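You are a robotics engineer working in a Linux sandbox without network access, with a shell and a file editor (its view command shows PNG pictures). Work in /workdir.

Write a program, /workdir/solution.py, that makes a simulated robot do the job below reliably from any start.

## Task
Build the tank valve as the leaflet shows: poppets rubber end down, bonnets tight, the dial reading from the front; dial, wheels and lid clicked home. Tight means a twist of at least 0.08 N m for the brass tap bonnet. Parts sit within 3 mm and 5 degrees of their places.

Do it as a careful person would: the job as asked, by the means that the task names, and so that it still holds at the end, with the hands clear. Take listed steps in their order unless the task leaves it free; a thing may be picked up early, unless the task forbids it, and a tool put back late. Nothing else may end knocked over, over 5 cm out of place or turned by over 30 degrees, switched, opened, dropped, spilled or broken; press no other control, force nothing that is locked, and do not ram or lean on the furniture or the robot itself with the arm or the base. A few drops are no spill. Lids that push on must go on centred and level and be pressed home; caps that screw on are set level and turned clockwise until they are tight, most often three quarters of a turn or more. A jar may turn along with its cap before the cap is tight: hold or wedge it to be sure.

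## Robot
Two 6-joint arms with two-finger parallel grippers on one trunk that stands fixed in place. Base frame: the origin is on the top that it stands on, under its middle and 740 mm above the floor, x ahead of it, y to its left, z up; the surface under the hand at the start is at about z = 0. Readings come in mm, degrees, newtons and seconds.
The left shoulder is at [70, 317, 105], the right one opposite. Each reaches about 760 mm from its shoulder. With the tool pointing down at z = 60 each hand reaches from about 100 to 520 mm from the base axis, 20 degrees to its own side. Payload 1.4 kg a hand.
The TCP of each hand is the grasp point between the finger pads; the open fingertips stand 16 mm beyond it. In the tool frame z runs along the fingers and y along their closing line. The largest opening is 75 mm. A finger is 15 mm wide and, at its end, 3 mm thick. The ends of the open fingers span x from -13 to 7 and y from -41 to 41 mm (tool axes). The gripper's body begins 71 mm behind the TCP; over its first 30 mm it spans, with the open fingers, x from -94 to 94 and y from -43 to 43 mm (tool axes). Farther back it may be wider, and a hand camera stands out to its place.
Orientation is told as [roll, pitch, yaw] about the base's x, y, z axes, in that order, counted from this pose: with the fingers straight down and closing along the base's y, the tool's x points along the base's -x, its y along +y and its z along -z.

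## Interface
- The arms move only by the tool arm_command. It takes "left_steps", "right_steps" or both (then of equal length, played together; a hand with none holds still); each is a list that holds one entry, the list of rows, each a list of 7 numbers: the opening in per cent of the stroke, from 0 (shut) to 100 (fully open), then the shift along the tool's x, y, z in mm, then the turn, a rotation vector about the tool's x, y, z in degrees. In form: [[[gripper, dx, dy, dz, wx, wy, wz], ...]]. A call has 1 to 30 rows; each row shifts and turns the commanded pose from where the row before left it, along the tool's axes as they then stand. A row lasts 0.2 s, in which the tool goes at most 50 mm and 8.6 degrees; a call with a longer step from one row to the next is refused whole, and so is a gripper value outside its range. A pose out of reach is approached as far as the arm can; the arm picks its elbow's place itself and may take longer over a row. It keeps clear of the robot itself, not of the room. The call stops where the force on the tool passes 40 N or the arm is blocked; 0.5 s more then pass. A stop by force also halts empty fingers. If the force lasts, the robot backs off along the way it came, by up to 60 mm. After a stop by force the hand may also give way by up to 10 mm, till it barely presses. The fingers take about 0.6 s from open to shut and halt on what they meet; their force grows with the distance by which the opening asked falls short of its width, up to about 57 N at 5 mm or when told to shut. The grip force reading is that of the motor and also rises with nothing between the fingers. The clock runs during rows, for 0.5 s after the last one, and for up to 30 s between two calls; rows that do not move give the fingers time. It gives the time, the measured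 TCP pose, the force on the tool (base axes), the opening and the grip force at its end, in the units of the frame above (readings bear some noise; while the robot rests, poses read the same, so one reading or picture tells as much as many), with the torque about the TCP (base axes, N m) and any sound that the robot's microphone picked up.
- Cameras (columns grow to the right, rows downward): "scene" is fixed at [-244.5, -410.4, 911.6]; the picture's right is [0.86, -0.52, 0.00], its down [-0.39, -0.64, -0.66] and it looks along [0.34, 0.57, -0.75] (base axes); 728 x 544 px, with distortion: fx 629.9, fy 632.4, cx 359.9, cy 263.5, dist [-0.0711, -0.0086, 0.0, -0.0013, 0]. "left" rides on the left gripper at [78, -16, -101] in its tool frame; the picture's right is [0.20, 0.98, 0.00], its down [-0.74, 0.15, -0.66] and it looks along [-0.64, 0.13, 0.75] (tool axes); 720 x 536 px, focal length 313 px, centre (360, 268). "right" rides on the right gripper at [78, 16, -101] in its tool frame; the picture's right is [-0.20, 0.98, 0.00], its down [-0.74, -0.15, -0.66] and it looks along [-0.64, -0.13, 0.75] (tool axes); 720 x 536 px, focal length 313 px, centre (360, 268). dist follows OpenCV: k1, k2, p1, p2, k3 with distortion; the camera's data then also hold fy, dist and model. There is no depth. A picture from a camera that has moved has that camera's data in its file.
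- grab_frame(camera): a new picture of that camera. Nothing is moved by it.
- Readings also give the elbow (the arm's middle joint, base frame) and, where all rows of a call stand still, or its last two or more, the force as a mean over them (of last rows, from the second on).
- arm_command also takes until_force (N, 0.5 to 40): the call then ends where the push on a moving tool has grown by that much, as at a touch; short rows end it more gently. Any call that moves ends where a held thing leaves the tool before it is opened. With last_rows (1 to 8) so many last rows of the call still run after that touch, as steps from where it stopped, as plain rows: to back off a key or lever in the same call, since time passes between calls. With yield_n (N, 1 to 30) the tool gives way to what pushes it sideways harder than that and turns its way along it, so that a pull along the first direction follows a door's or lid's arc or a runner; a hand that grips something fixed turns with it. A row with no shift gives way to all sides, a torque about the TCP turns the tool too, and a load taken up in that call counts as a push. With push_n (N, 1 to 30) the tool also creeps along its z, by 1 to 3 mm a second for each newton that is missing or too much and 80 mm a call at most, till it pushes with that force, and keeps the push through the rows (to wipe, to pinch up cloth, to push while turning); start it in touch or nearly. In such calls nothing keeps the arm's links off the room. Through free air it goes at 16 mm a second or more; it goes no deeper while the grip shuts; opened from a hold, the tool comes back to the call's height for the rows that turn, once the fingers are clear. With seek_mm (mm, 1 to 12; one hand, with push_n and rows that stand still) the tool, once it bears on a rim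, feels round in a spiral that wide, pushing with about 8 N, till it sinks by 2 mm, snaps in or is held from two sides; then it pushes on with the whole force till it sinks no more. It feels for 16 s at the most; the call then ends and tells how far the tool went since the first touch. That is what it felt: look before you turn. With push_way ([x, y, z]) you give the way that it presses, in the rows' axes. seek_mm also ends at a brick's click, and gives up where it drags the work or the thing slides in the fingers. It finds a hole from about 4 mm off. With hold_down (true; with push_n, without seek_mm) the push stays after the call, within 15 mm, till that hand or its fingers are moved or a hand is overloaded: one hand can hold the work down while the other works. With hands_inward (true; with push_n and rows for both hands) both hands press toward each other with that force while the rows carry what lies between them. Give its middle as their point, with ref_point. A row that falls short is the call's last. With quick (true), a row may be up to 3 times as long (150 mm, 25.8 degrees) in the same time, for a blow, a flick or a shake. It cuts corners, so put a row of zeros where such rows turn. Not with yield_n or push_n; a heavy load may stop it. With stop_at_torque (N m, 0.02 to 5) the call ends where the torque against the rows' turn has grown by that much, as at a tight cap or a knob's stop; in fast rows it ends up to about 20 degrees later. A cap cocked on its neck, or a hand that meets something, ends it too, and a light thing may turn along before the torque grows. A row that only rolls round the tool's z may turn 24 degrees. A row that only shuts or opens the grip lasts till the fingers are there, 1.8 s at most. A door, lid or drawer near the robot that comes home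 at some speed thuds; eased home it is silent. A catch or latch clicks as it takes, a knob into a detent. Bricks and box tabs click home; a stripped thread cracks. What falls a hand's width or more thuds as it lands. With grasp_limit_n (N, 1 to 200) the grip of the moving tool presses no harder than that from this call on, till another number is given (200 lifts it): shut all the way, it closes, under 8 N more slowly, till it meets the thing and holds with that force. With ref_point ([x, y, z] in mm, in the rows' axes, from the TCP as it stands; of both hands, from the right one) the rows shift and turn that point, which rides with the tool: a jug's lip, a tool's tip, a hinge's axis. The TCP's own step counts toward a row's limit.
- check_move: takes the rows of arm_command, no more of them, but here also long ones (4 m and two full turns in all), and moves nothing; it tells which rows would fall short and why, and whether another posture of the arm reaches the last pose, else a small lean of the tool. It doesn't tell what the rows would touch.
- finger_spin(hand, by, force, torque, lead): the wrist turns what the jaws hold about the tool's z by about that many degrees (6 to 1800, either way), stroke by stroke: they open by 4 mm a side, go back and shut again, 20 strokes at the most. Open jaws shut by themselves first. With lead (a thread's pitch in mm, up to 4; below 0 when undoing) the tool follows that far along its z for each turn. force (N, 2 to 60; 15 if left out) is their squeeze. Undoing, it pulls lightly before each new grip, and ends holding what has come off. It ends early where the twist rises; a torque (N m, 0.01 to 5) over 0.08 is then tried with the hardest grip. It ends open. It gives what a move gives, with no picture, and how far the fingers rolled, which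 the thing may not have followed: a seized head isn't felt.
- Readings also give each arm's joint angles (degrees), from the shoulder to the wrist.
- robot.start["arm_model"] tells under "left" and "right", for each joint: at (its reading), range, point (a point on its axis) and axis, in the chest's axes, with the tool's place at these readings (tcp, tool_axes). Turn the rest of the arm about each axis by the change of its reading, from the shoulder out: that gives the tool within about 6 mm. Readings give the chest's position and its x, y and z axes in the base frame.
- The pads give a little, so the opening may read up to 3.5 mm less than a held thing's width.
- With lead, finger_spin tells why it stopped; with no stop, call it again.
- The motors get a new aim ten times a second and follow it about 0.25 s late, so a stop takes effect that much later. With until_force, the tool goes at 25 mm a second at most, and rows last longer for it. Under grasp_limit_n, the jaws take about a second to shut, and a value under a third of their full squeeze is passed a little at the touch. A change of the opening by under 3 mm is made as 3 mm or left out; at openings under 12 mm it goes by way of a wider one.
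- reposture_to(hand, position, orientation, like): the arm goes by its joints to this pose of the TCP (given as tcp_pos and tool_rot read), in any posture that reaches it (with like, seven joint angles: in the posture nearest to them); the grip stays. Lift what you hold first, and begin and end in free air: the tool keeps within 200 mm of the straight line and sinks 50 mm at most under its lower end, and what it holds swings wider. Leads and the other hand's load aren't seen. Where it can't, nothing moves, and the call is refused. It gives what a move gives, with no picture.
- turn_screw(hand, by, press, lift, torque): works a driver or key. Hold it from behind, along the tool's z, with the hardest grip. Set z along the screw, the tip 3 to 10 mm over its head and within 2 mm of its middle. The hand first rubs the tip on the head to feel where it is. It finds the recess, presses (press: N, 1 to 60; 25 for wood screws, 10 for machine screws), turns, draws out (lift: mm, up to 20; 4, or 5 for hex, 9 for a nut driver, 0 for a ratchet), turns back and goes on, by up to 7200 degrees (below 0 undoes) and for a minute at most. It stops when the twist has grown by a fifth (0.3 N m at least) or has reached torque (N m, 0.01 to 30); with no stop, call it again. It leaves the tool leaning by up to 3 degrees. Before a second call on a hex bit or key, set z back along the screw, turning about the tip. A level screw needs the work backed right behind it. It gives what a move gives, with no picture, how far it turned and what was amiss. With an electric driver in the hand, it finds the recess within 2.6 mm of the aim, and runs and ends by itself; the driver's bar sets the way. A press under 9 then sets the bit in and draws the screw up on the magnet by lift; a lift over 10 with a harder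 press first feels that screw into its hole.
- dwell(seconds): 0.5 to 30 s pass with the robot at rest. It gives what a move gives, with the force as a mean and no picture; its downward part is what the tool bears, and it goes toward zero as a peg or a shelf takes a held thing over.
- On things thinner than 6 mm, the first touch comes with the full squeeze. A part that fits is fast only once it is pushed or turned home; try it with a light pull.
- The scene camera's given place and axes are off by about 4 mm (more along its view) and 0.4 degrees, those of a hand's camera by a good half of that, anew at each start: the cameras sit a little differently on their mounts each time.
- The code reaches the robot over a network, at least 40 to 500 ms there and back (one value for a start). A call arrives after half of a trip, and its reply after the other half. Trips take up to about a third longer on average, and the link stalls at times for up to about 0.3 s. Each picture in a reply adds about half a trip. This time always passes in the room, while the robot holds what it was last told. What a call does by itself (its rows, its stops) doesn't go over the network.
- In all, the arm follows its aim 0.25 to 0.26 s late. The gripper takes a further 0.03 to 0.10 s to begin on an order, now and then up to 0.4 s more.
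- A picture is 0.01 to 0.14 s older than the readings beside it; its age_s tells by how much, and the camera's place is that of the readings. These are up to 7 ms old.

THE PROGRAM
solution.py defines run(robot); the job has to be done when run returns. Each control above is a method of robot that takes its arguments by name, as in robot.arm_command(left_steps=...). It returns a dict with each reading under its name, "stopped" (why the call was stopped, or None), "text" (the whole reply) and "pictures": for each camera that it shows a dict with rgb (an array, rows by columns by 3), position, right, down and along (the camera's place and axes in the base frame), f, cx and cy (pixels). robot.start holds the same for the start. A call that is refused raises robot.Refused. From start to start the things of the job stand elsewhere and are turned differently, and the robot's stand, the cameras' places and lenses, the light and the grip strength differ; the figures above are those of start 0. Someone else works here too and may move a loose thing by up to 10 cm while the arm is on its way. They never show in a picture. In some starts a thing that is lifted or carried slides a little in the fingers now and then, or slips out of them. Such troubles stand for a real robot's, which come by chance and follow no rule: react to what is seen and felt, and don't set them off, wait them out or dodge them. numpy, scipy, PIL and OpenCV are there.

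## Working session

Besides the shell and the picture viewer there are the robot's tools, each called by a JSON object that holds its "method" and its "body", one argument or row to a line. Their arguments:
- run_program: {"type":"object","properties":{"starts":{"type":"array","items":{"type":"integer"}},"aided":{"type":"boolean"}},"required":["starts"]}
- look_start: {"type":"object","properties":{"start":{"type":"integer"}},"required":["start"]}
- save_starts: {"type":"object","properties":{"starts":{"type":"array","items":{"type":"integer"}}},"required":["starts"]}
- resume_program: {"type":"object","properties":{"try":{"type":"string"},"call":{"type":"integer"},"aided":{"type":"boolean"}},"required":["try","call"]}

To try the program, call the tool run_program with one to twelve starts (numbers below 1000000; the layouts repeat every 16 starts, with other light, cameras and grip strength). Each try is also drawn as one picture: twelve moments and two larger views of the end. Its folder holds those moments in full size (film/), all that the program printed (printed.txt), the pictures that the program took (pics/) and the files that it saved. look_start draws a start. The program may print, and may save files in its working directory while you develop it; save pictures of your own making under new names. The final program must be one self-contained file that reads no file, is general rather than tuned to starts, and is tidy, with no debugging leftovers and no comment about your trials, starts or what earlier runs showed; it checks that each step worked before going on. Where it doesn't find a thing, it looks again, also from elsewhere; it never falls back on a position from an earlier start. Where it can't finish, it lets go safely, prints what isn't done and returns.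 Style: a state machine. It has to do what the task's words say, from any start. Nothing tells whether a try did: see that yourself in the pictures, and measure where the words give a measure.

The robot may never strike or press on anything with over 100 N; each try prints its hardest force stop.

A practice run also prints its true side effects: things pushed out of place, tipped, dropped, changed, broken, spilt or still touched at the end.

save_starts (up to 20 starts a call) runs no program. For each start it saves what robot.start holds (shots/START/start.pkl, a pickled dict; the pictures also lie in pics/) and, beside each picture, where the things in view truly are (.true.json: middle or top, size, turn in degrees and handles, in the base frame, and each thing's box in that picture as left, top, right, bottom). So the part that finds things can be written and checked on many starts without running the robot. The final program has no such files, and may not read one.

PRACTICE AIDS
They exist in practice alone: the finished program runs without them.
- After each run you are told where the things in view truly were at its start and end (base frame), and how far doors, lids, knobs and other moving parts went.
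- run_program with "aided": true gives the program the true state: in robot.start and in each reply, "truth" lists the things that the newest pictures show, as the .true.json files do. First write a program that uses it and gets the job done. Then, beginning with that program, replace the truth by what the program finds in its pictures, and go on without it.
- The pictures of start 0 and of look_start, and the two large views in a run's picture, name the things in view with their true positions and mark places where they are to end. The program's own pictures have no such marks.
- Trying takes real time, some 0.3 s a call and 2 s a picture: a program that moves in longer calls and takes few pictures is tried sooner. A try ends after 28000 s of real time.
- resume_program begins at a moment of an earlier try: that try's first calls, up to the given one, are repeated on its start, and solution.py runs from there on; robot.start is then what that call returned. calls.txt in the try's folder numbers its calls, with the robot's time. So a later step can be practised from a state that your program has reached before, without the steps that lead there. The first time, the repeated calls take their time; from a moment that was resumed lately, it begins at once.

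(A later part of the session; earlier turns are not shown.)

```bash
cd /workdir && cat src/d_vision.py src/e_robot.py
```

```text
# --------------------------------------------------------------------------------------
# Pictures, and fitting a shape's edges to them.
# --------------------------------------------------------------------------------------

class View:
    """A picture with its lens, the camera's pose, and the things that block the sight."""

    def __init__(self, picture):
        self.rgb = np.asarray(picture["rgb"])
        self.image = cv2.GaussianBlur(self.rgb.astype(np.float32), (0, 0), 0.6)
        self.focal = np.array([picture["f"], picture.get("fy", picture["f"])], float)
        self.centre = np.array([picture["cx"], picture["cy"]], float)
        self.bend = np.asarray(picture.get("dist", np.zeros(5)), float)
        left, _, right = np.linalg.svd(np.c_[picture["right"], picture["down"], picture["along"]])
        self.camera = pose(picture["position"], left @ right)
        self.joints = None      # of the arm that took it
        self.blockers = []      # (shape, its pose in the camera's frame, margin)
        self.maps = {}

    def pixels(self, points):
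        """Where points given in the camera's frame fall."""
        plane = points[..., :2] / np.maximum(points[..., 2:], 1.0)
        if self.bend.any():
            k1, k2, p1, p2, k3 = self.bend
            x, y = plane[..., 0], plane[..., 1]
            r2 = np.minimum(x * x + y * y, 1.5)
            gain = 1 + r2 * (k1 + r2 * (k2 + r2 * k3))
            plane = np.stack([x * gain + 2 * p1 * x * y + p2 * (r2 + 2 * x * x),
                              y * gain + p1 * (r2 + 2 * y * y) + 2 * p2 * x * y], axis=-1)
        return plane * self.focal + self.centre

    def project(self, points):
        return self.pixels(carry(inverse(self.camera), points))

    def rays(self, pixels):
        matrix = np.array([[self.focal[0], 0, self.centre[0]],
                           [0, self.focal[1], self.centre[1]], [0, 0, 1]])
        plane = cv2.undistortPoints(np.reshape(pixels, (-1, 1, 2)).astype(float), matrix, self.bend)
        return np.c_[plane[:, 0], np.ones(len(plane))] @ self.camera[:3, :3].T

    def on_level(self, pixels, height):
        """Where the pixels' rays meet the level plane at a height."""
        rays, eye = self.rays(pixels), self.camera[:3, 3]
        return eye + rays * (height - eye[2]) / np.minimum(rays[:, 2:], -1e-3)

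    def inside(self, pixels, border=3):
        size = np.array(self.rgb.shape[1::-1])
        return ((pixels >= border) & (pixels <= size - 1 - border)).all(axis=-1)

    def shows(self, points):
        """Which points, given in the camera's frame, are in the picture and not blocked."""
        clear = self.inside(self.pixels(points)) & (points[:, 2] > 20)
        for shape, frame, margin in self.blockers:
            local = inverse(frame)
            clear[clear] = ~shape.hides(carry(local, points[clear]), local[:3, 3], margin)
        return clear

    def sample(self, pixels, image=None):
        image = self.image if image is None else image
        grid = pixels.reshape(len(pixels), -1, 2).astype(np.float32)
        values = cv2.remap(image, grid, None, cv2.INTER_LINEAR, borderMode=cv2.BORDER_REPLICATE)
        return values.reshape(pixels.shape[:-1] + image.shape[2:])

    def outline(self, shape, placed, gap=3.0):
        """The edge points of a shape (placed in the camera's frame), their pixels and normals."""
        eye = inverse(placed)[:3, 3]
        scale = norm(eye - shape.middle) / self.focal[0]
        points, directions = shape.edges(eye, gap * scale)
        seen = self.shows(carry(placed, points))
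        points, directions = points[seen], directions[seen]
        pixels = self.pixels(carry(placed, points))
        along = self.pixels(carry(placed, points + 0.1 * scale * directions)) - pixels
        keep = np.linalg.norm(along, axis=1) > 0.03
        return points[keep], pixels[keep], unit(along[keep]) @ np.array([[0, 1], [-1, 0]])

    def nearest_edges(self, pixels, normals, reach):
        """How far along each normal the likeliest edge lies, and its contrast."""
        offsets = np.arange(-reach - 1.5, reach + 1.6, 0.5)
        sideways = normals @ np.array([[0, 1], [-1, 0]])
        grid = (pixels[:, None, None] + offsets[:, None, None] * normals[:, None, None]
                + np.array([-1.4, 0, 1.4])[:, None] * sideways[:, None, None])
        profile = self.sample(grid).mean(axis=2)
        slope = np.linalg.norm(profile[:, 2:] - profile[:, :-2], axis=2)
        contrast = slope / np.sqrt(profile[:, 1:-1].mean(axis=2) + 15)
        before, here, after = slope[:, :-2], slope[:, 1:-1], slope[:, 2:]
        offsets, contrast = offsets[2:-2], contrast[:, 1:-1]
        merit = np.where((here >= before) & (here > after), contrast, 0)
        merit = np.minimum(merit, 3.0) * np.exp(-0.5 * (offsets / (0.7 * reach)) ** 2)
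        best = (np.arange(len(pixels)), merit.argmax(axis=1))
        bend = np.minimum(before[best] - 2 * here[best] + after[best], -1e-6)
        fine = np.clip(0.25 * (before[best] - after[best]) / bend, -0.25, 0.25)
        return offsets[best[1]] + fine, np.where(merit[best] > 0, contrast[best], 0)


@dataclass
class Fit:
    pose: np.ndarray
    quality: float              # share of the outline that has an edge on it
    points: int
    information: np.ndarray     # about a step in the shape's own frame, from the edges alone


def fit_shape(shape, start, sights, slack, reaches=(8, 5, 3, 2, 1.5), gap=3.0):
    """Move a shape from a first pose until its edges lie on those in the pictures.

    sights: pairs of a view and its camera's pose. slack: how far the pose may be expected
    to be from the first one, as six numbers in the shape's frame or as their covariance.
    """
    slack = np.asarray(slack, float)
    prior = np.diag(slack ** -2.0) if slack.ndim == 1 else np.linalg.inv(slack)
    current = start
    for reach in reaches:
        slopes, misses, contrasts = [], [], []
        for view, camera in sights:
            placed = inverse(camera) @ current
            points, pixels, normals = view.outline(shape, placed, gap)
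            if len(points) < 4:
                continue
            miss, contrast = view.nearest_edges(pixels, normals, reach)
            slopes.append(np.stack([
                np.sum((view.pixels(carry(placed @ from_step(step), points)) - pixels) * normals, 1)
                for step in 0.01 * np.eye(6)], axis=1) / 0.01)
            misses.append(miss)
            contrasts.append(contrast)
        if sum(map(len, misses)) < 12:
            return Fit(start, 0.0, 0, np.zeros((6, 6)))
        slope, miss, contrast = np.vstack(slopes), np.concatenate(misses), np.concatenate(contrasts)
        trust = np.clip((contrast - 0.2) / 0.8, 0, 1) / 0.9 ** 2
        step, away = np.zeros(6), to_step(inverse(start) @ current)
        for width in np.linspace(1.0, 0.3, 6) * reach:
            weight = trust / (1 + ((miss - slope @ step) / width) ** 2) ** 2
            information = slope.T @ (slope * weight[:, None])
            step = np.linalg.solve(information + prior, slope.T @ (weight * miss) - prior @ away)
        current = current @ from_step(step)
    on_edge = np.clip((contrast - 0.2) / 0.4, 0, 1) * np.exp(-0.5 * ((miss - slope @ step) / 0.8) ** 2)
    return Fit(current, float(on_edge.mean()), len(miss), information)


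def edge_maps(view, spread):
    """For eight directions of the normal: how clear an edge lies near each pixel."""
    if spread not in view.maps:
        image = cv2.GaussianBlur(view.image, (0, 0), 0.7)
        scale = 1 / np.sqrt(image.mean(axis=2) + 15)
        dx, dy = (cv2.Sobel(image, cv2.CV_32F, *order, scale=0.125) for order in ((1, 0), (0, 1)))
        xx, xy, yy = (np.sum(a * b, axis=2) * scale ** 2 for a, b in ((dx, dx), (dx, dy), (dy, dy)))
        strength = np.clip((np.sqrt(xx + yy) - 0.12) / 0.6, 0, 1)
        kernel = cv2.getStructuringElement(cv2.MORPH_ELLIPSE, (2 * spread + 1,) * 2)
        maps = []
        for angle in np.arange(8) * np.pi / 8:
            c, s = math.cos(angle), math.sin(angle)
            share = (c * c * xx + 2 * c * s * xy + s * s * yy) / (xx + yy + 1e-9)
            plain = cv2.dilate((strength * share ** 3).astype(np.float32), kernel)
            maps.append(cv2.GaussianBlur(plain, (0, 0), 0.5 * spread + 0.3))
        view.maps[spread] = np.array(maps)
    return view.maps[spread]


def search_shape(view, shape, poses, shifts, keep=3, spread=2):
    """Try a shape at the poses, each with every shift, and return the best few as (score, pose)."""
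    maps, to_camera, found = edge_maps(view, spread), inverse(view.camera), []
    height, width = maps.shape[1:]
    moves = shifts @ to_camera[:3, :3].T
    for start in poses:
        points, _, normals = view.outline(shape, to_camera @ start, gap=5.0)
        if len(points) < 10:
            continue
        thin = slice(None, None, 1 + len(points) // 200)
        points, normals = points[thin], normals[thin]
        bins = np.round(np.arctan2(normals[:, 1], normals[:, 0]) * 8 / np.pi).astype(int) % 8
        pixels = np.round(view.pixels(carry(to_camera @ start, points) + moves[:, None])).astype(int)
        scores = maps[bins, np.clip(pixels[..., 1], 0, height - 1),
                      np.clip(pixels[..., 0], 0, width - 1)].mean(axis=1)
        found.append((float(scores.max()), shifted(start, shifts[scores.argmax()])))
    return sorted(found, key=lambda item: -item[0])[:keep]


def level_shifts(reach, step, heights=(0.0,)):
    span = np.arange(-(reach // step), reach // step + 1) * step
    return np.array([(x, y, z) for x in span for y in span for z in heights
                     if math.hypot(x, y) <= reach + 1e-6], float)


# --------------------------------------------------------------------------------------
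# The robot's build. side is +1 for the right arm and -1 for the left one. Joint angles are
# rows of six; most functions take many rows at once.
# --------------------------------------------------------------------------------------

JOINT_LOW = np.array([-148.0, -88, 2, -88, 2, -118])
JOINT_HIGH = np.array([173.0, 118, 175, 88, 178, 118])
HOME = np.array([0.0, 25, 73, 82, 90, 0])
UPPER_ARM, FOREARM, FOREARM_RISE, WRIST_LINK = 264.0, 245.0, 60.0, 74.0
SHOULDER = np.array([20.0, 0.0, 105.0])
WRIST_TO_TOOL = pose(rotation=rot_y(90)) @ pose((44.0, 0.0, 166.3))
STROKE = 75.0
DOWNWARD = np.diag([-1.0, 1.0, -1.0])       # the tool's axes with the fingers straight down

# Sections of a finger: z in the tool's frame, x of its back edge, and its thickness.
FINGER = np.array([(16, -7, 3), (-12, -28, 8), (-35, -52, 17), (-55, -75, 25.5), (-71, -92, 26)])
FINGER_FRONT = 6.5
# The edges of the right hand's shut fingers that its camera sees: outer outline, inner back edge.
FINGER_EDGES = {
    -1: ([(6.28, -2.64, 13.12), (6.31, -6.54, -11.27), (6.37, -22.6, -50.12), (5.44, -23.43, -68.53)],
         [(-6.78, 0.66, 14.82), (-50.16, -2.11, -33.59)]),
    1: ([(5.59, 3.99, 12.46), (6.43, 8.01, -13.4), (6.26, 25.44, -54.92), (6.3, 25.35, -62.9)],
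        [(1.79, -0.97, 11.15), (-65.59, 3.54, -44.4)])}


def hinges(axis, angles):
    """Poses that turn about one of the axes."""
    angles = np.radians(angles)
    frames = np.tile(np.eye(4), (len(angles), 1, 1))
    i, j = (axis + 1) % 3, (axis + 2) % 3
    frames[:, i, i] = frames[:, j, j] = np.cos(angles)
    frames[:, j, i] = np.sin(angles)
    frames[:, i, j] = -frames[:, j, i]
    return frames


def foot(side):
    return pose((60.0, -300.0 * side, 0.0))


def links(side, joints):
    """The poses of upper arm, forearm, wrist link, roll motor and tool."""
    q = np.atleast_2d(joints).T
    upper = foot(side) @ hinges(2, side * q[0]) @ pose(SHOULDER) @ hinges(1, q[1])
    fore = upper @ pose((0, 0, UPPER_ARM)) @ hinges(1, q[2] - 90)
    wrist = fore @ pose((FOREARM, 0, FOREARM_RISE)) @ hinges(1, q[3])
    motor = wrist @ pose((WRIST_LINK, 0, 0)) @ hinges(2, side * (90 - q[4]))
    return upper, fore, wrist, motor, motor @ hinges(0, side * q[5]) @ WRIST_TO_TOOL


def solve_joints(side, tools):
    """The joint angles that give the tool's poses; NaN where the arm is too short."""
    wrist = inverse(foot(side)) @ np.reshape(tools, (-1, 4, 4)) @ inverse(WRIST_TO_TOOL)
    swing = np.degrees(np.arctan2(wrist[:, 1, 3], wrist[:, 0, 3]))
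    m = pose(-SHOULDER) @ hinges(2, -swing) @ wrist
    pitch = np.arctan2(-m[:, 2, 0], m[:, 0, 0])
    out, up = m[:, 0, 3] - WRIST_LINK * np.cos(pitch), m[:, 2, 3] + WRIST_LINK * np.sin(pitch)
    span, lower = np.hypot(out, up), math.hypot(FOREARM, FOREARM_RISE)
    with np.errstate(invalid="ignore"):
        lean = np.arctan2(out, up) - np.arccos((UPPER_ARM ** 2 + span ** 2 - lower ** 2)
                                               / (2 * UPPER_ARM * span))
        bend = math.atan2(FOREARM_RISE, FOREARM) + np.arccos(
            (span ** 2 - UPPER_ARM ** 2 - lower ** 2) / (2 * UPPER_ARM * lower))
    sway, roll = np.arcsin(np.clip(m[:, 1, 0], -1, 1)), np.arctan2(-m[:, 1, 2], m[:, 1, 1])
    return np.c_[side * swing, np.degrees(np.c_[lean, bend, pitch + np.pi / 2 - lean - bend,
                                                np.pi / 2 - side * sway, side * roll])]


def sag(joints):
    """By how much the joints give under the arm's weight, beyond what their motors tell."""
    q = np.radians(np.atleast_2d(joints).T)
    pitch, none = q[1] + q[2] + q[3] - np.pi / 2, np.zeros_like(q[0])
    return np.c_[none, 0.3 * np.sin(q[1]), none, 0.56 * np.cos(pitch),
                 0.53 * np.sin(pitch) * np.cos(q[4]), none]


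def joint_room(joints):
    """How far the joints are from their nearest limit."""
    return np.nan_to_num(np.minimum(joints - JOINT_LOW, JOINT_HIGH - joints).min(axis=-1), nan=-90)


def camera_mount(side):
    along, right = unit([-0.6435, -0.1325 * side, 0.754]), np.array([-0.2035 * side, 0.979, 0])
    right = unit(right - along * (along @ right))
    return pose((78, 16 * side, -101), np.c_[right, np.cross(along, right), along])


def finger_edges(side, width):
    lines = [(np.array(line) + (0, sign * width / 2, 0)) * (1, side, 1)
             for sign, pair in FINGER_EDGES.items() for line in pair]
    legs = [line[i:i + 2] for line in lines for i in range(len(line) - 1)]
    return Shape([box(-1, 1, -1, 1, -21, -20, drawn="")], legs)


@functools.lru_cache(maxsize=None)
def gripper_shape(width):
    """What the gripper hides from its camera."""
    solids = [box(-92, 12, -66, 66, -101, -71)]
    for sign in (-1, 1):
        cuts = [rectangle(back, FINGER_FRONT, sign * width / 2, sign * (width / 2 + thickness), z)
                for z, back, thickness in FINGER]
        solids += [Solid(*pair) for pair in zip(cuts, cuts[1:])]
    return Shape(solids)


@functools.lru_cache(maxsize=None)
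def gripper_balls(side, width):
    """Balls (x, y, z, radius) that fill the gripper, in the tool's frame."""
    balls = []
    for z in (14.5, 8, 1, -7, -15, -25, -37, -52, -66):
        back, thickness = (np.interp(-z, -FINGER[:, 0], FINGER[:, k]) for k in (1, 2))
        radius = thickness / 2
        count = math.ceil((FINGER_FRONT - back - thickness) / max(5, 1.3 * radius)) + 1
        balls += [(x, sign * (width / 2 + radius), z, radius) for sign in (-1, 1)
                  for x in np.linspace(back + radius, FINGER_FRONT - radius, count)]
    balls += [(x, y, -86, 16) for x in (-78, -55, -30, -6) for y in (-30, 0, 30)]
    balls += [(-44, 0, z, 33) for z in (-115, -145, -170)]
    balls += [(x, 0.2 * x * side, -109, 6) for x in (0, 15, 30, 45, 60)]
    cube = [(x, y, z) for x in (-6, 6) for y in (-6, 6) for z in (-18, -6)]
    balls += [(*point, 8) for point in carry(camera_mount(side), cube)]
    return np.array(balls, float)


LINK_BALLS = [np.array(balls, float) for balls in (
    [(0, 0, z, 45) for z in range(0, 265, 53)],
    [(x, 0, FOREARM_RISE, 38) for x in range(20, 246, 45)],
    [(35, 0, 0, 36), (WRIST_LINK, 0, 68, 42)],
    [(0, 0, 0, 36)])]
FOOT_BALLS = np.array([(0, 0, 15, 55), (10, 0, 75, 55)], float)


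def carry_balls(frame, balls):
    return np.c_[carry(frame, balls[:, :3]), balls[:, 3]]


def place_balls(frames, balls):
    """The balls carried by each of the frames: an array of frames by balls by four."""
    centres = balls[:, :3] @ frames[:, :3, :3].transpose(0, 2, 1) + frames[:, None, :3, 3]
    return np.concatenate([centres, np.broadcast_to(balls[:, 3:], centres.shape[:2] + (1,))], axis=2)
```

```bash
cd /workdir && cat src/f_arm.py src/g_bench.py
```

```text
# --------------------------------------------------------------------------------------
# One arm: its calls to the robot, and the errors of its readings.
# --------------------------------------------------------------------------------------

class Setback(Exception):
    """A step did not go as planned."""


class Arm:
    """Poses are true ones unless they are called readings. joints are what the motors tell."""

    def __init__(self, robot, name):
        self.robot, self.name = robot, name
        self.side = 1 if name == "right" else -1
        self.note(robot.start)
        self.aim, self.opening = self.reading, STROKE
        self.offsets, self.mount, self.stand = np.zeros(6), camera_mount(self.side), np.eye(4)
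        self.sightings = []     # of the valve: joints, the camera in the valve's frame, weights
        self.tcp_seen = None    # in the camera's frame

    def note(self, reply):
        rotation = Rotation.from_euler("xyz", reply[self.name + "_tool_rot"], degrees=True)
        self.reading = pose(reply[self.name + "_tcp_pos"], rotation.as_matrix() @ DOWNWARD)
        self.joints = np.delete(np.array(reply[self.name + "_joint angles"], float), 2)
        finer = solve_joints(self.side, self.reading)[0]
        if np.abs(finer - self.joints).max() < 1:
            self.joints = finer
        self.width = float(reply[self.name + "_grip_width"])
        self.force = np.array(reply[self.name + "_contact_force"], float)
        self.told = reply.get("text", "")

    def frames(self, joints):
        joints = joints + self.offsets
        return [self.stand @ frame for frame in links(self.side, joints + sag(joints))]

    def joints_for(self, tools):
        joints = solve_joints(self.side, inverse(self.stand) @ np.asarray(tools))
        return joints - sag(joints) - self.offsets

    @property
    def tool(self):
        return self.frames(self.joints)[-1][0]

    @property
    def camera(self):
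        return self.tool @ self.mount

    def look(self):
        view = View(self.robot.grab_frame(camera=self.name)["pictures"][self.name])
        view.camera, view.joints = self.camera, self.joints
        view.blockers = [(gripper_shape(round(self.width)), inverse(self.mount), 1.5)]
        return view

    # Calibration ----------------------------------------------------------------------

    def find_fingers(self):
        """See where the camera sits on the hand, from the outline of the open fingers."""
        view, nominal = self.look(), camera_mount(self.side)
        view.camera, view.blockers = nominal, []
        shape = finger_edges(self.side, self.width)
        depths = [pose(nominal[:3, 2] * depth) for depth in range(-9, 10, 2)]
        (_, start), = search_shape(view, shape, depths, level_shifts(6, 0.6) @ nominal[:3, :3].T, 1)
        fit = fit_shape(shape, start, [(view, nominal)], [5, 5, 5, .1, .1, .1], (4, 3, 2, 1.5))
        if fit.quality > 0.55:
            self.tcp_seen = carry(inverse(nominal), fit.pose[:3, 3])
        return self.tcp_seen is not None

    def assume(self, errors, tilt):
        """Take on errors of the joints' zeros, the camera's mount and the foot. The foot's shift
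        is told by the error that it leaves at the home pose, where the readings are about true."""
        self.offsets, self.mount = errors[:6], camera_mount(self.side) @ from_step(errors[6:12])
        self.stand = pose(rotation=turn(np.r_[tilt + errors[15:17], 0]))
        home = links(self.side, HOME)[-1][0, :3, 3] + errors[12:15]
        self.stand = shifted(self.stand, home - self.frames(HOME)[-1][0, :3, 3])

    def misses(self, valve):
        """What the arm's errors leave unexplained of all that its camera saw, in spreads."""
        found = [] if self.tcp_seen is None else (inverse(self.mount)[:3, 3] - self.tcp_seen) / 0.25
        if not self.sightings:
            return found
        joints, seen, weights = map(np.array, zip(*self.sightings))
        off = seen @ np.linalg.inv(self.frames(joints)[-1] @ self.mount) @ valve
        steps = np.c_[off[:, :3, 3], Rotation.from_matrix(off[:, :3, :3]).as_rotvec(degrees=True)]
        return np.r_[found, np.einsum("nij,nj->ni", weights, steps).ravel()]

    # Moves ----------------------------------------------------------------------------

    def send(self, readings, **options):
        """Command the poses, one a row. Returns why the robot stopped early, if it did."""
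        for first in range(0, len(readings), 30):
            rows = []
            for reading in readings[first:first + 30]:
                step = to_step(inverse(self.aim) @ reading)
                rows.append([100 * self.opening / STROKE] + step.round(3).tolist())
                self.aim = reading
            reply = self.robot.arm_command(**{self.name + "_steps": [rows]}, **options)
            self.note(reply)
            lag = to_step(inverse(self.aim) @ self.reading)
            if reply["stopped"] or options.get("push_n") or norm(lag[:3]) > 4:
                self.aim = self.reading
            else:
                self.aim = self.aim @ from_step(lag / 2)
            if reply["stopped"]:
                return reply["stopped"]
        return None

    def follow(self, waypoints):
        """Go through rows of joint angles, evenly in between, and ease in and out."""
        path = joint_path([solve_joints(self.side, self.aim)[0], *waypoints], 1.0)
        tools = links(self.side, path)[-1]
        turns = np.einsum("nij,nij->n", tools[1:, :3, :3], tools[:-1, :3, :3])
        effort = np.maximum(np.linalg.norm(np.diff(tools[:, :3, 3], axis=0), axis=1) / 40,
                            np.degrees(np.arccos(np.clip((turns - 1) / 2, -1, 1))) / 7.5)
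        effort = np.r_[0, np.cumsum(effort + 1e-6)]
        paces = np.r_[0.4, 0.7, np.ones(max(0, math.ceil(effort[-1] - 1.9))), 0.55, 0.25]
        marks = np.cumsum(paces) / paces.sum() * effort[-1]
        rows = np.stack([np.interp(marks, effort, column) for column in path.T], axis=1)
        return self.send(list(links(self.side, rows)[-1]))

    def glide(self, tool, pace=15.0, **options):
        """Go straight to a pose, by so many mm a row."""
        joints = self.joints_for(tool)
        if joint_room(joints)[0] < 0:
            raise Setback(f"the {self.name} arm cannot reach that pose")
        step = to_step(inverse(self.aim) @ links(self.side, joints)[-1][0])
        count = max(1, math.ceil(max(norm(step[:3]) / pace, norm(step[3:]) / 5)))
        return self.send([self.aim @ from_step(step * k / count) for k in range(1, count + 1)],
                         **options)

    def set_fingers(self, opening, **options):
        self.opening = float(np.clip(opening, 0, STROKE))
        return self.send([self.aim] * 3, **options)


class Calibration:
    """The errors of both arms and the valve's place, as all sights of the valve show them."""

    ARM_SPREAD = [1.5, 1.5, 1.5, 4, 3, 4, 2, 2, 4, .3, .3, .3, 1.5, 1.5, 1.5, .25, .25]
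    SPREAD = np.array([12, 12, 1.5, 1, 1.2] + 2 * ARM_SPREAD)      # valve, tilt, arms

    def __init__(self, arms, valve):
        self.arms, self.valve, self.first_pose = arms, valve, valve.pose
        self.errors = np.zeros(len(self.SPREAD))

    def misses(self, errors):
        self.valve.pose = self.first_pose @ flat(errors[0], errors[1], 0, errors[2])
        for arm, own in zip(self.arms, errors[5:].reshape(2, -1)):
            arm.assume(own, errors[3:5])
        return np.concatenate([errors / self.SPREAD] + [arm.misses(self.valve.pose) for arm in self.arms])

    def add(self, arm, view, fit):
        spread = np.linalg.inv(fit.information + 1e-4 * np.eye(6)) + np.diag([.2] * 3 + [.01] * 3)
        arm.sightings.append((view.joints, inverse(fit.pose) @ view.camera,
                              np.linalg.cholesky(np.linalg.inv(spread)).T))
        self.errors = least_squares(self.misses, self.errors, loss="soft_l1", f_scale=2.0,
                                    x_scale=self.SPREAD, ftol=1e-3).x
        self.misses(self.errors)


def joint_path(waypoints, spacing):
    """Rows of joint angles along straight legs, at most a spacing apart."""
    legs = [np.linspace(a, b, math.ceil(np.abs(b - a).max() / spacing) + 1)[1:]
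            for a, b in zip(waypoints, waypoints[1:])]
    return np.vstack([waypoints[0], *legs, waypoints[-1]])


# --------------------------------------------------------------------------------------
# What stands on the bench, and ways for the arms that keep clear of it.
# --------------------------------------------------------------------------------------

PARKED = np.array([0.0, -25, 50, 80, 90, 0])
TALLEST_PART = 80.0
WALL_BEHIND_VALVE = 440.0
FAR = 60.0      # gaps wider than this are not told apart
MAST = np.array([(0, 0, 20, 60), (0, 0, 70, 50), (20, 0, 650, 120)]
                + [(0, 0, z, 32) for z in range(110, 600, 40)], float)


@dataclass(eq=False)
class Thing:
    kind: Kind
    pose: np.ndarray
    seated: bool = False

    @property
    def middle(self):
        return carry(self.pose, self.kind.shape.middle)


def ball_gaps(balls, others):
    """For each row of balls, the least gap to the others (one set, or a set for each row)."""
    spans = np.linalg.norm(balls[:, :, None, :3] - others[..., None, :, :3], axis=-1)
    return (spans - balls[:, :, None, 3] - others[..., None, :, 3]).min(axis=(1, 2))


class Bench:
    def __init__(self, arms):
        self.arms = arms
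        self.things = []
        self.valve = None
        self.unseen_height = TALLEST_PART       # up to here, things may stand that are not known
        self.dice = np.random.default_rng(0)

    def gaps(self, balls, skip=()):
        """For each row of balls, the least gap to the things and to the wall."""
        centres, radii = balls[..., :3].reshape(-1, 3), balls[..., 3].ravel()
        gaps = np.full(len(centres), FAR)
        if self.valve:
            gaps = np.minimum(gaps, WALL_BEHIND_VALVE - radii
                              - carry(inverse(self.valve.pose), centres)[:, 0])
        for thing in self.things:
            if thing in skip:
                continue
            shape, local = thing.kind.shape, carry(inverse(thing.pose), centres)
            near = np.flatnonzero(shape.box_distance(local) - radii < np.minimum(gaps, FAR / 2))
            if len(near):
                gaps[near] = np.minimum(gaps[near], shape.distance(local[near]) - radii[near])
        return gaps.reshape(balls.shape[:-1]).min(axis=-1)

    def room(self, arm, joints, width, load=None, skip=()):
        """For each row of joint angles: the arm's gap to things, and its height over the bench.

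        load: the balls of a held thing, in the tool's frame.
        """
        *body, tools = arm.frames(joints)
        hand = gripper_balls(arm.side, round(width))
        hand = place_balls(tools, hand if load is None else np.vstack([hand, load]))
        body = [place_balls(frames, balls) for frames, balls in zip(body, LINK_BALLS)]
        moving = np.concatenate([hand] + body[1:], axis=1)
        coarse = moving[:, (moving[0, :, 3] > 7) | (np.arange(moving.shape[1]) % 5 == 0)]
        other = next(each for each in self.arms if each is not arm)
        *others, other_tool = other.frames(other.joints)
        other_hand = gripper_balls(other.side, round(other.width))
        fixed = np.vstack([MAST] + [carry_balls(each.stand @ foot(each.side), FOOT_BALLS)
                                    for each in self.arms])
        standing = np.vstack([place_balls(f, balls)[0] for f, balls in zip(others, LINK_BALLS)]
                             + [place_balls(other_tool, other_hand[other_hand[:, 3] > 12][::2])[0]])
        gaps = [self.gaps(moving, skip), ball_gaps(coarse, np.vstack([fixed, standing])),
                ball_gaps(hand[:, hand[0, :, 3] > 7], body[0])]
        return np.min(gaps, axis=0), (moving[..., 2] - moving[..., 3]).min(axis=1)

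    def risen(self, arm, joints, height):
        """Joint angles that lift the tool to a height, leaning outward as far as that takes."""
        tool = arm.frames(joints)[-1][0]
        if tool[2, 3] >= height:
            return joints
        outward = unit((tool[:3, 3] - foot(arm.side)[:3, 3]) * (1, 1, 0))
        options = arm.joints_for([
            pose(np.r_[tool[:2, 3], height] - outward * pull, turn(np.cross(outward, UP) * lean) @ tool[:3, :3])
            for lean in range(0, 70, 6) for pull in (0, 30, 70)])
        options = options[joint_room(options) > 3]
        return options[np.abs(options - joints).sum(axis=1).argmin()] if len(options) else joints

    def route(self, arm, goal, load=None, skip=()):
        """Waypoints from where the arm is to the goal, with as much room as is to be had."""
        start, width = arm.joints, max(arm.width, arm.opening)
        routes = [[goal]]
        for height in (120, 160, 210, 270):
            first, last = self.risen(arm, start, height), self.risen(arm, goal, height)
            routes += [[first, goal], [last, goal], [first, last, goal]]
        first, last = self.risen(arm, start, 200), self.risen(arm, goal, 200)
        for share in (0.3, 0.6, 1.0):
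            fold = share * np.array([0, 1, 1, 1, 0.5, 0])
            routes.append([first, first + (PARKED - first) * fold, last + (PARKED - last) * fold, last, goal])
        wanted = 15 if len(arm.sightings) > 2 else 40
        best = (math.inf, None)
        for waypoints in sorted(routes, key=lambda route: route_length(start, route)):
            length = route_length(start, waypoints)
            if length >= best[0]:
                break
            gap, height = self.room(arm, joint_path([start, *waypoints], 2.5), width, load, skip)
            least = np.minimum(gap, height - self.unseen_height)
            if least.min() > min(wanted / 3, least[0] - 1.5, least[-1] - 1.5):
                cost = (length + np.sum(np.maximum(wanted - least, 0) ** 2) * 45 / wanted ** 2
                        + np.sum(np.maximum(1 - height / TALLEST_PART, 0)) * 25)
                best = min(best, (cost, waypoints), key=lambda item: item[0])
        return best[1]

    def travel(self, arm, goal, load=None, skip=()):
        waypoints = self.route(arm, goal, load, skip)
        if waypoints is None:
            raise Setback(f"there is no clear way for the {arm.name} arm")
        stopped = arm.follow(waypoints)
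        if stopped or np.abs(arm.joints - goal).max() > 4:
            raise Setback(f"the {arm.name} arm did not arrive ({stopped})")

    def vantages(self, arm, target, distances, count=1500, room=25.0):
        """Rows of joint angles from which the camera looks down on a point, past the fingers."""
        draw = lambda low, high: self.dice.uniform(low, high, count)
        bearing = heading(target - foot(arm.side)[:3, 3])
        tools = (hinges(2, bearing + draw(-30, 30)) @ hinges(1, -draw(-15, 85))
                 @ hinges(0, draw(-40, 40)) @ hinges(2, draw(-115, 115)) @ pose(rotation=DOWNWARD))
        rays = unit(np.c_[draw(-0.15, 0.15), draw(-0.5, -0.38), np.ones(count)])
        spots = carry(arm.mount, rays * draw(*distances)[:, None])
        tools[:, :3, 3] = target - np.einsum("nij,nj->ni", tools[:, :3, :3], spots)
        joints = arm.joints_for(tools)
        steep = unit((tools @ arm.mount)[:, :3, 3] - target)[:, 2] > 0.55
        joints = joints[steep & (joint_room(joints) > 6)][:120]
        if not len(joints):
            return joints
        gap, height = self.room(arm, joints, max(arm.width, arm.opening))
        return joints[(gap > room) & (height > self.unseen_height + room)]


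def route_length(start, waypoints):
    legs = np.abs(np.diff([start, *waypoints], axis=0)) * (1.3, 1.3, 1, 0.7, 0.7, 0.7)
    return float(np.linalg.norm(legs, axis=1).sum())
```

```bash
cd /workdir && cat src/h_find.py dev/job0.py dev/e6.py dev/lib.py dev/build.sh
```

```text
# --------------------------------------------------------------------------------------
# Finding things in pictures.
# --------------------------------------------------------------------------------------

def peaks(scores, count, apart_by):
    """The rows and columns of the highest values that lie some cells apart."""
    scores, found = scores.astype(np.float32), []
    for _ in range(count):
        row, column = np.unravel_index(scores.argmax(), scores.shape)
        found.append((row, column))
        cv2.circle(scores, (int(column), int(row)), apart_by, float(scores.min()), -1)
    return found


def find_valve(view, leeway=(12, 12, 8, 1, 1, 6)):
    """The best fit of the valve: first its red tank, then all its edges."""
    cell = 8
    grid = np.stack(np.meshgrid(np.arange(-200, 900, cell), np.arange(-900, 900, cell), [35.0]), -1)[:, :, 0]
    pixels = view.project(grid)
    colour = np.log(view.sample(pixels) + 5)
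    redness = np.clip((colour[..., 0] - colour[..., 1] - 1.5 * np.abs(colour[..., 1] - colour[..., 2] - 0.1)) / 0.5, 0, 1)
    redness *= view.inside(pixels)
    offsets = np.arange(-16, 17) * cell
    radius = np.hypot(*np.meshgrid(offsets, offsets))
    kernel = 1.0 * ((radius > 60) & (radius < 100)) - 0.7 * ((radius > 108) & (radius < 128))
    fits = []
    for spot in peaks(cv2.filter2D(redness.astype(np.float32), -1, kernel), 2, 15):
        poses = [flat(*grid[spot][:2], 0, yaw) for yaw in range(0, 360, 10)]
        for _, start in search_shape(view, VALVE.shape, poses, level_shifts(27, 3), keep=6, spread=1):
            fits.append(fit_shape(VALVE.shape, start, [(view, view.camera)], leeway, (3, 2, 1.5), 2.0))
    return max(fits, key=lambda fit: fit.quality, default=Fit(np.eye(4), 0.0, 0, np.zeros((6, 6))))


def find_leaflet(view, valve):
    """The best fit of the leaflet, which stands behind the valve and faces it."""
    shifts = np.array([(x, y, 0) for x in range(-110, 111, 6) for y in range(-300, 301, 6)], float)
    poses = [valve @ flat(290, 0, 0, yaw) for yaw in np.arange(-40, 41, 2.5)]
    found = search_shape(view, LEAFLET.shape, poses, shifts @ valve[:3, :3].T, keep=4)
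    fits = [fit_shape(LEAFLET.shape, start, [(view, view.camera)], (10, 10, 4, 0.7, 0.7, 3), (5, 3, 2))
            for _, start in found]
    return max(fits, key=lambda fit: fit.quality, default=Fit(np.eye(4), 0.0, 0, np.zeros((6, 6))))


def see_valve(view, shape, expected, search):
    """Fit the valve near where it is expected; if need be, search widely around there."""
    sight, leeway = [(view, view.camera)], (20, 20, 20, 6, 6, 6)
    fit = fit_shape(shape, expected, sight, leeway, (6, 4, 3, 2, 1.5))
    if search and fit.quality < 0.65:
        middle = carry(expected, (0, 0, 55))
        ray = middle - view.camera[:3, 3]
        poses = [pose(middle, turn(unit(ray) * roll)) @ pose(-middle) @ expected for roll in range(-9, 10, 3)]
        across = np.linalg.svd(ray[None])[2][[1, 2, 0]]
        shifts = level_shifts(0.2, 0.009, (-0.08, -0.04, 0, 0.04, 0.08)) @ across * norm(ray)
        for _, start in search_shape(view, shape, poses, shifts, keep=3, spread=3):
            other = fit_shape(shape, start, sight, leeway, (8, 6, 4, 3, 2, 1.5))
            fit = max(fit, other, key=lambda each: each.quality)
    return fit


import pickle,time
class Job:
    def __init__(self, robot):
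        self.robot = robot
        self.arms = [Arm(robot, "left"), Arm(robot, "right")]
        self.bench = Bench(self.arms)
        self.logf=open('log.txt','w'); self.t0=time.time()
    def log(self,*a): print('%.0f'%(time.time()-self.t0),*a,file=self.logf,flush=True)

    def park(self, arm, swing=0.0):
        self.bench.travel(arm, PARKED + (swing, 0, 0, 0, 0, 0))

    def find_valve(self):
        views = [View(self.robot.start["pictures"]["scene"])]
        for arm in self.arms:
            self.log('fingers',arm.find_fingers(),arm.tcp_seen)
            self.park(arm)
        views.append(View(self.robot.grab_frame(camera="scene")["pictures"]["scene"]))
        fit = max(map(find_valve, views), key=lambda fit: fit.quality)
        self.log('valve',fit.quality,to_step(fit.pose))
        self.bench.valve = Thing(VALVE, flat(*fit.pose[:2, 3], 0, yaw_of(fit.pose)), True)
        fit = max((find_leaflet(view, self.bench.valve.pose) for view in views), key=lambda fit: fit.quality)
        self.log('leaflet',fit.quality,to_step(fit.pose))
        self.bench.things += [self.bench.valve, Thing(LEAFLET, flat(*fit.pose[:2, 3], 0, yaw_of(fit.pose)), True)]

    def calibrate(self, arm):
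        valve, tried = self.bench.valve.pose, []
        for _ in range(12):
            options = np.zeros((0, 6))
            for distances in ((180, 290), (290, 400), (400, 560)):
                if len(options) < 25:
                    options = np.vstack([options, self.bench.vantages(
                        arm, carry(valve, (0, 0, 55)), distances, room=45 if len(arm.sightings) < 3 else 20)])
            merit = [min([route_length(option, [old]) for old in tried], default=0)
                     - 0.25 * route_length(arm.joints, [option]) for option in options]
            tried.append(options[np.argmax(merit)])
            self.bench.travel(arm, tried[-1])
            view = arm.look()
            fit = see_valve(view, VALVE.shape, valve, search=True)
            self.log(arm.name,'cal',len(options),arm.joints.round(),'q%.2f'%fit.quality,fit.points,to_step(inverse(valve)@fit.pose@flat(0,0,70)).round(1))
            if fit.quality > 0.58:
                arm.learn(view, fit, valve)
                self.keep(arm,view,'valve')
            if len(arm.sightings) == 7:
                self.log(arm.errors.round(2))
                return
        raise Setback("valve")
    kept=[]
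    def keep(self,arm,view,tag):
        self.kept.append(dict(h=arm.name,rgb=view.rgb,joints=view.joints,camera=view.camera,width=arm.width,mount=arm.mount,tag=tag))

np.set_printoptions(precision=2, suppress=True, linewidth=220)
def run(robot):
    job=Job(robot); b=job.bench
    T={}
    def tr(r):
        for t in r.get('truth',[]) or []:
            if not any(k[0]==t['name'] and norm(np.array(k[1])-t['centre'])<5 for k in T): T[t['name'],tuple(t['centre'])]=t
    tr(robot.start); g=robot.grab_frame
    def gf(camera):
        r=g(camera=camera); tr(r); return r
    robot.grab_frame=gf
    try:
        job.find_valve()
        for arm in job.arms:
            job.calibrate(arm); job.park(arm)
        for arm in job.arms:
            for t in sorted([t for t in T.values() if 'leaf' not in t['name']],key=lambda t:heading(np.array(t['centre'])-foot(arm.side)[:3,3])):
                c=np.array(t['centre'],float); big=t['size'][0]>100
                d=[norm((c-foot(a.side)[:3,3])[:2]) for a in (arm,[a for a in job.arms if a is not arm][0])]
                if d[0]>d[1] and d[0]>430: continue
                b.unseen_height=45 if not big else 80
                hs=[t for t in T.values() if 'valve housing' in t['name']]
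                b.things=b.things[:2]+[Thing(Kind('h',Shape([box(-70,70,-70,70,0,78)])),flat(*t['centre'][:2],0,t['yaw'])) for t in hs]
                tried=[]
                for k in range(4 if d[0]<d[1] else 1):
                    o=b.vantages(arm,c,(190,260) if big else (145,190),count=2500,room=15)
                    if not len(o): job.log('no vantage',t['name']); break
                    m=[min([route_length(q,[x]) for x in tried],default=0)-0.3*route_length(arm.joints,[q]) for q in o]
                    tried.append(o[np.argmax(m)])
                    try: b.travel(arm,tried[-1])
                    except Setback as e: job.log('setback',e,tried[-1],arm.joints,arm.told[-300:]); continue
                    job.keep(arm,arm.look(),t['name']+str(t['centre'][:2]))
            job.park(arm)
    finally:
        pickle.dump(dict(views=job.kept,truth=list(T.values()),valve=b.valve.pose,cal={a.name:(a.errors,a.sightings,a.tcp_seen) for a in job.arms}),open('data.pkl','wb'))
"""loads src/*.py into this namespace + dev helpers"""
import glob,json,pickle,os,sys,time
for _f in sorted(glob.glob('/workdir/src/*.py')):
    exec(compile(open(_f).read(),_f,'exec'))
np.set_printoptions(precision=2, suppress=True, linewidth=220)
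def loadpic(f):
    d=json.load(open(f[:-4]+'.json')); d['rgb']=cv2.imread(f)[...,::-1].copy(); return d
def overlay(view,items,crop=None,sc=3,gamma=0.8,pad=12,size=None):
    """items: (shape, placed in camera frame[, colour])"""
    outs=[view.outline(it[0],it[1],gap=4/sc)[1] for it in items]
    if crop is None:
        a=np.vstack(outs)
        if len(a)==0: a=np.array([[360,200.]])
        crop=np.r_[np.maximum(a.min(0)-pad,0),np.minimum(a.max(0)+pad,view.rgb.shape[1::-1])].astype(int)
    crop=np.array(crop)
    if size: sc=size/max(crop[2]-crop[0],crop[3]-crop[1])
    im=cv2.resize(view.rgb[crop[1]:crop[3],crop[0]:crop[2],::-1],None,fx=sc,fy=sc,interpolation=cv2.INTER_CUBIC if sc>=1 else cv2.INTER_AREA)
    im=(255*(im/255.)**gamma).astype(np.uint8)
    for it,px in zip(items,outs):
        for u in (px-crop[:2]+.5)*sc-.5:
            x,y=int(round(u[0])),int(round(u[1]))
            if 0<=x<im.shape[1] and 0<=y<im.shape[0]: im[y,x]=it[2] if len(it)>2 else (255,255,0)
    return im
def montage(ims,cols,out,labels=None):
    H=max(i.shape[0] for i in ims);W=max(i.shape[1] for i in ims)
    M=np.zeros(((len(ims)+cols-1)//cols*H,cols*W,3),np.uint8)
    for k,i in enumerate(ims):
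        M[k//cols*H:k//cols*H+i.shape[0],k%cols*W:k%cols*W+i.shape[1]]=i
        if labels: cv2.putText(M,str(labels[k]),(k%cols*W+2,k//cols*H+12),0,0.42,(0,255,255),1)
    cv2.imwrite(out,M)
def truth(st):
    T={}
    for f in glob.glob(f'/workdir/shots/{st}/pics/*.true.json'):
        for t in json.load(open(f))['things']: T[t['name'],tuple(t['centre'])]=t
    return list(T.values())
def mkview(d):
    v=View(dict(rgb=d['rgb'],f=313,cx=360,cy=268,right=[1,0,0],down=[0,1,0],along=[0,0,1],position=[0,0,0]))
    v.camera=d['camera']; v.joints=d['joints']; v.blockers=[(gripper_shape(round(d['width'])),inverse(d['mount']),1.5)]; v.tag=d['tag']; v.h=d['h']
    return v
def cropat(v,p,rmm,size=260,g=0.7):
    c=v.project(np.array([p],float))[0]; r=rmm*313/norm(v.camera[:3,3]-p)
    M=np.array([[-2*r/size,0,c[0]+r],[0,-2*r/size,c[1]+r]])
    im=cv2.warpAffine(v.rgb[...,::-1],M,(size,size),flags=cv2.INTER_CUBIC|cv2.WARP_INVERSE_MAP)
    return (255*(im/255.)**g).astype(np.uint8)
class FakeRobot:
    def __init__(s,st): s.start=pickle.load(open(f'/workdir/shots/{st}/start.pkl','rb'))
def recal(path,st,log=False):
    """redo the calibration of a data.pkl; returns data with new cameras"""
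    D=pickle.load(open(path,'rb')); r=FakeRobot(st%16); arms=[Arm(r,'left'),Arm(r,'right')]; valve=Thing(VALVE,D['valve']); cal=Calibration(arms,valve)
    for a in arms: a.sightings=list(D['cal'][a.name][1]); a.tcp_seen=D['cal'][a.name][2]
    t=time.time(); cal.errors=least_squares(cal.misses,cal.errors,loss='soft_l1',f_scale=2,x_scale=cal.SPREAD,ftol=1e-3).x; m=cal.misses(cal.errors)
    if log: print('cal %.2fs'%(time.time()-t),'cost',(m**2).sum().round(),len(m)-len(cal.errors),cal.errors.round(2))
    for d in D['views']:
        a=arms[d['h']=='right']; d['camera']=a.frames(d['joints'])[-1][0]@a.mount; d['mount']=a.mount
    D['valve']=valve.pose; D['arms']=arms
    return D
#!/bin/bash
# build.sh [extra dev files]  -> solution.py
cd /workdir; cat src/*.py "$@" > solution.py; python3 -m py_compile solution.py && wc -l solution.py
```

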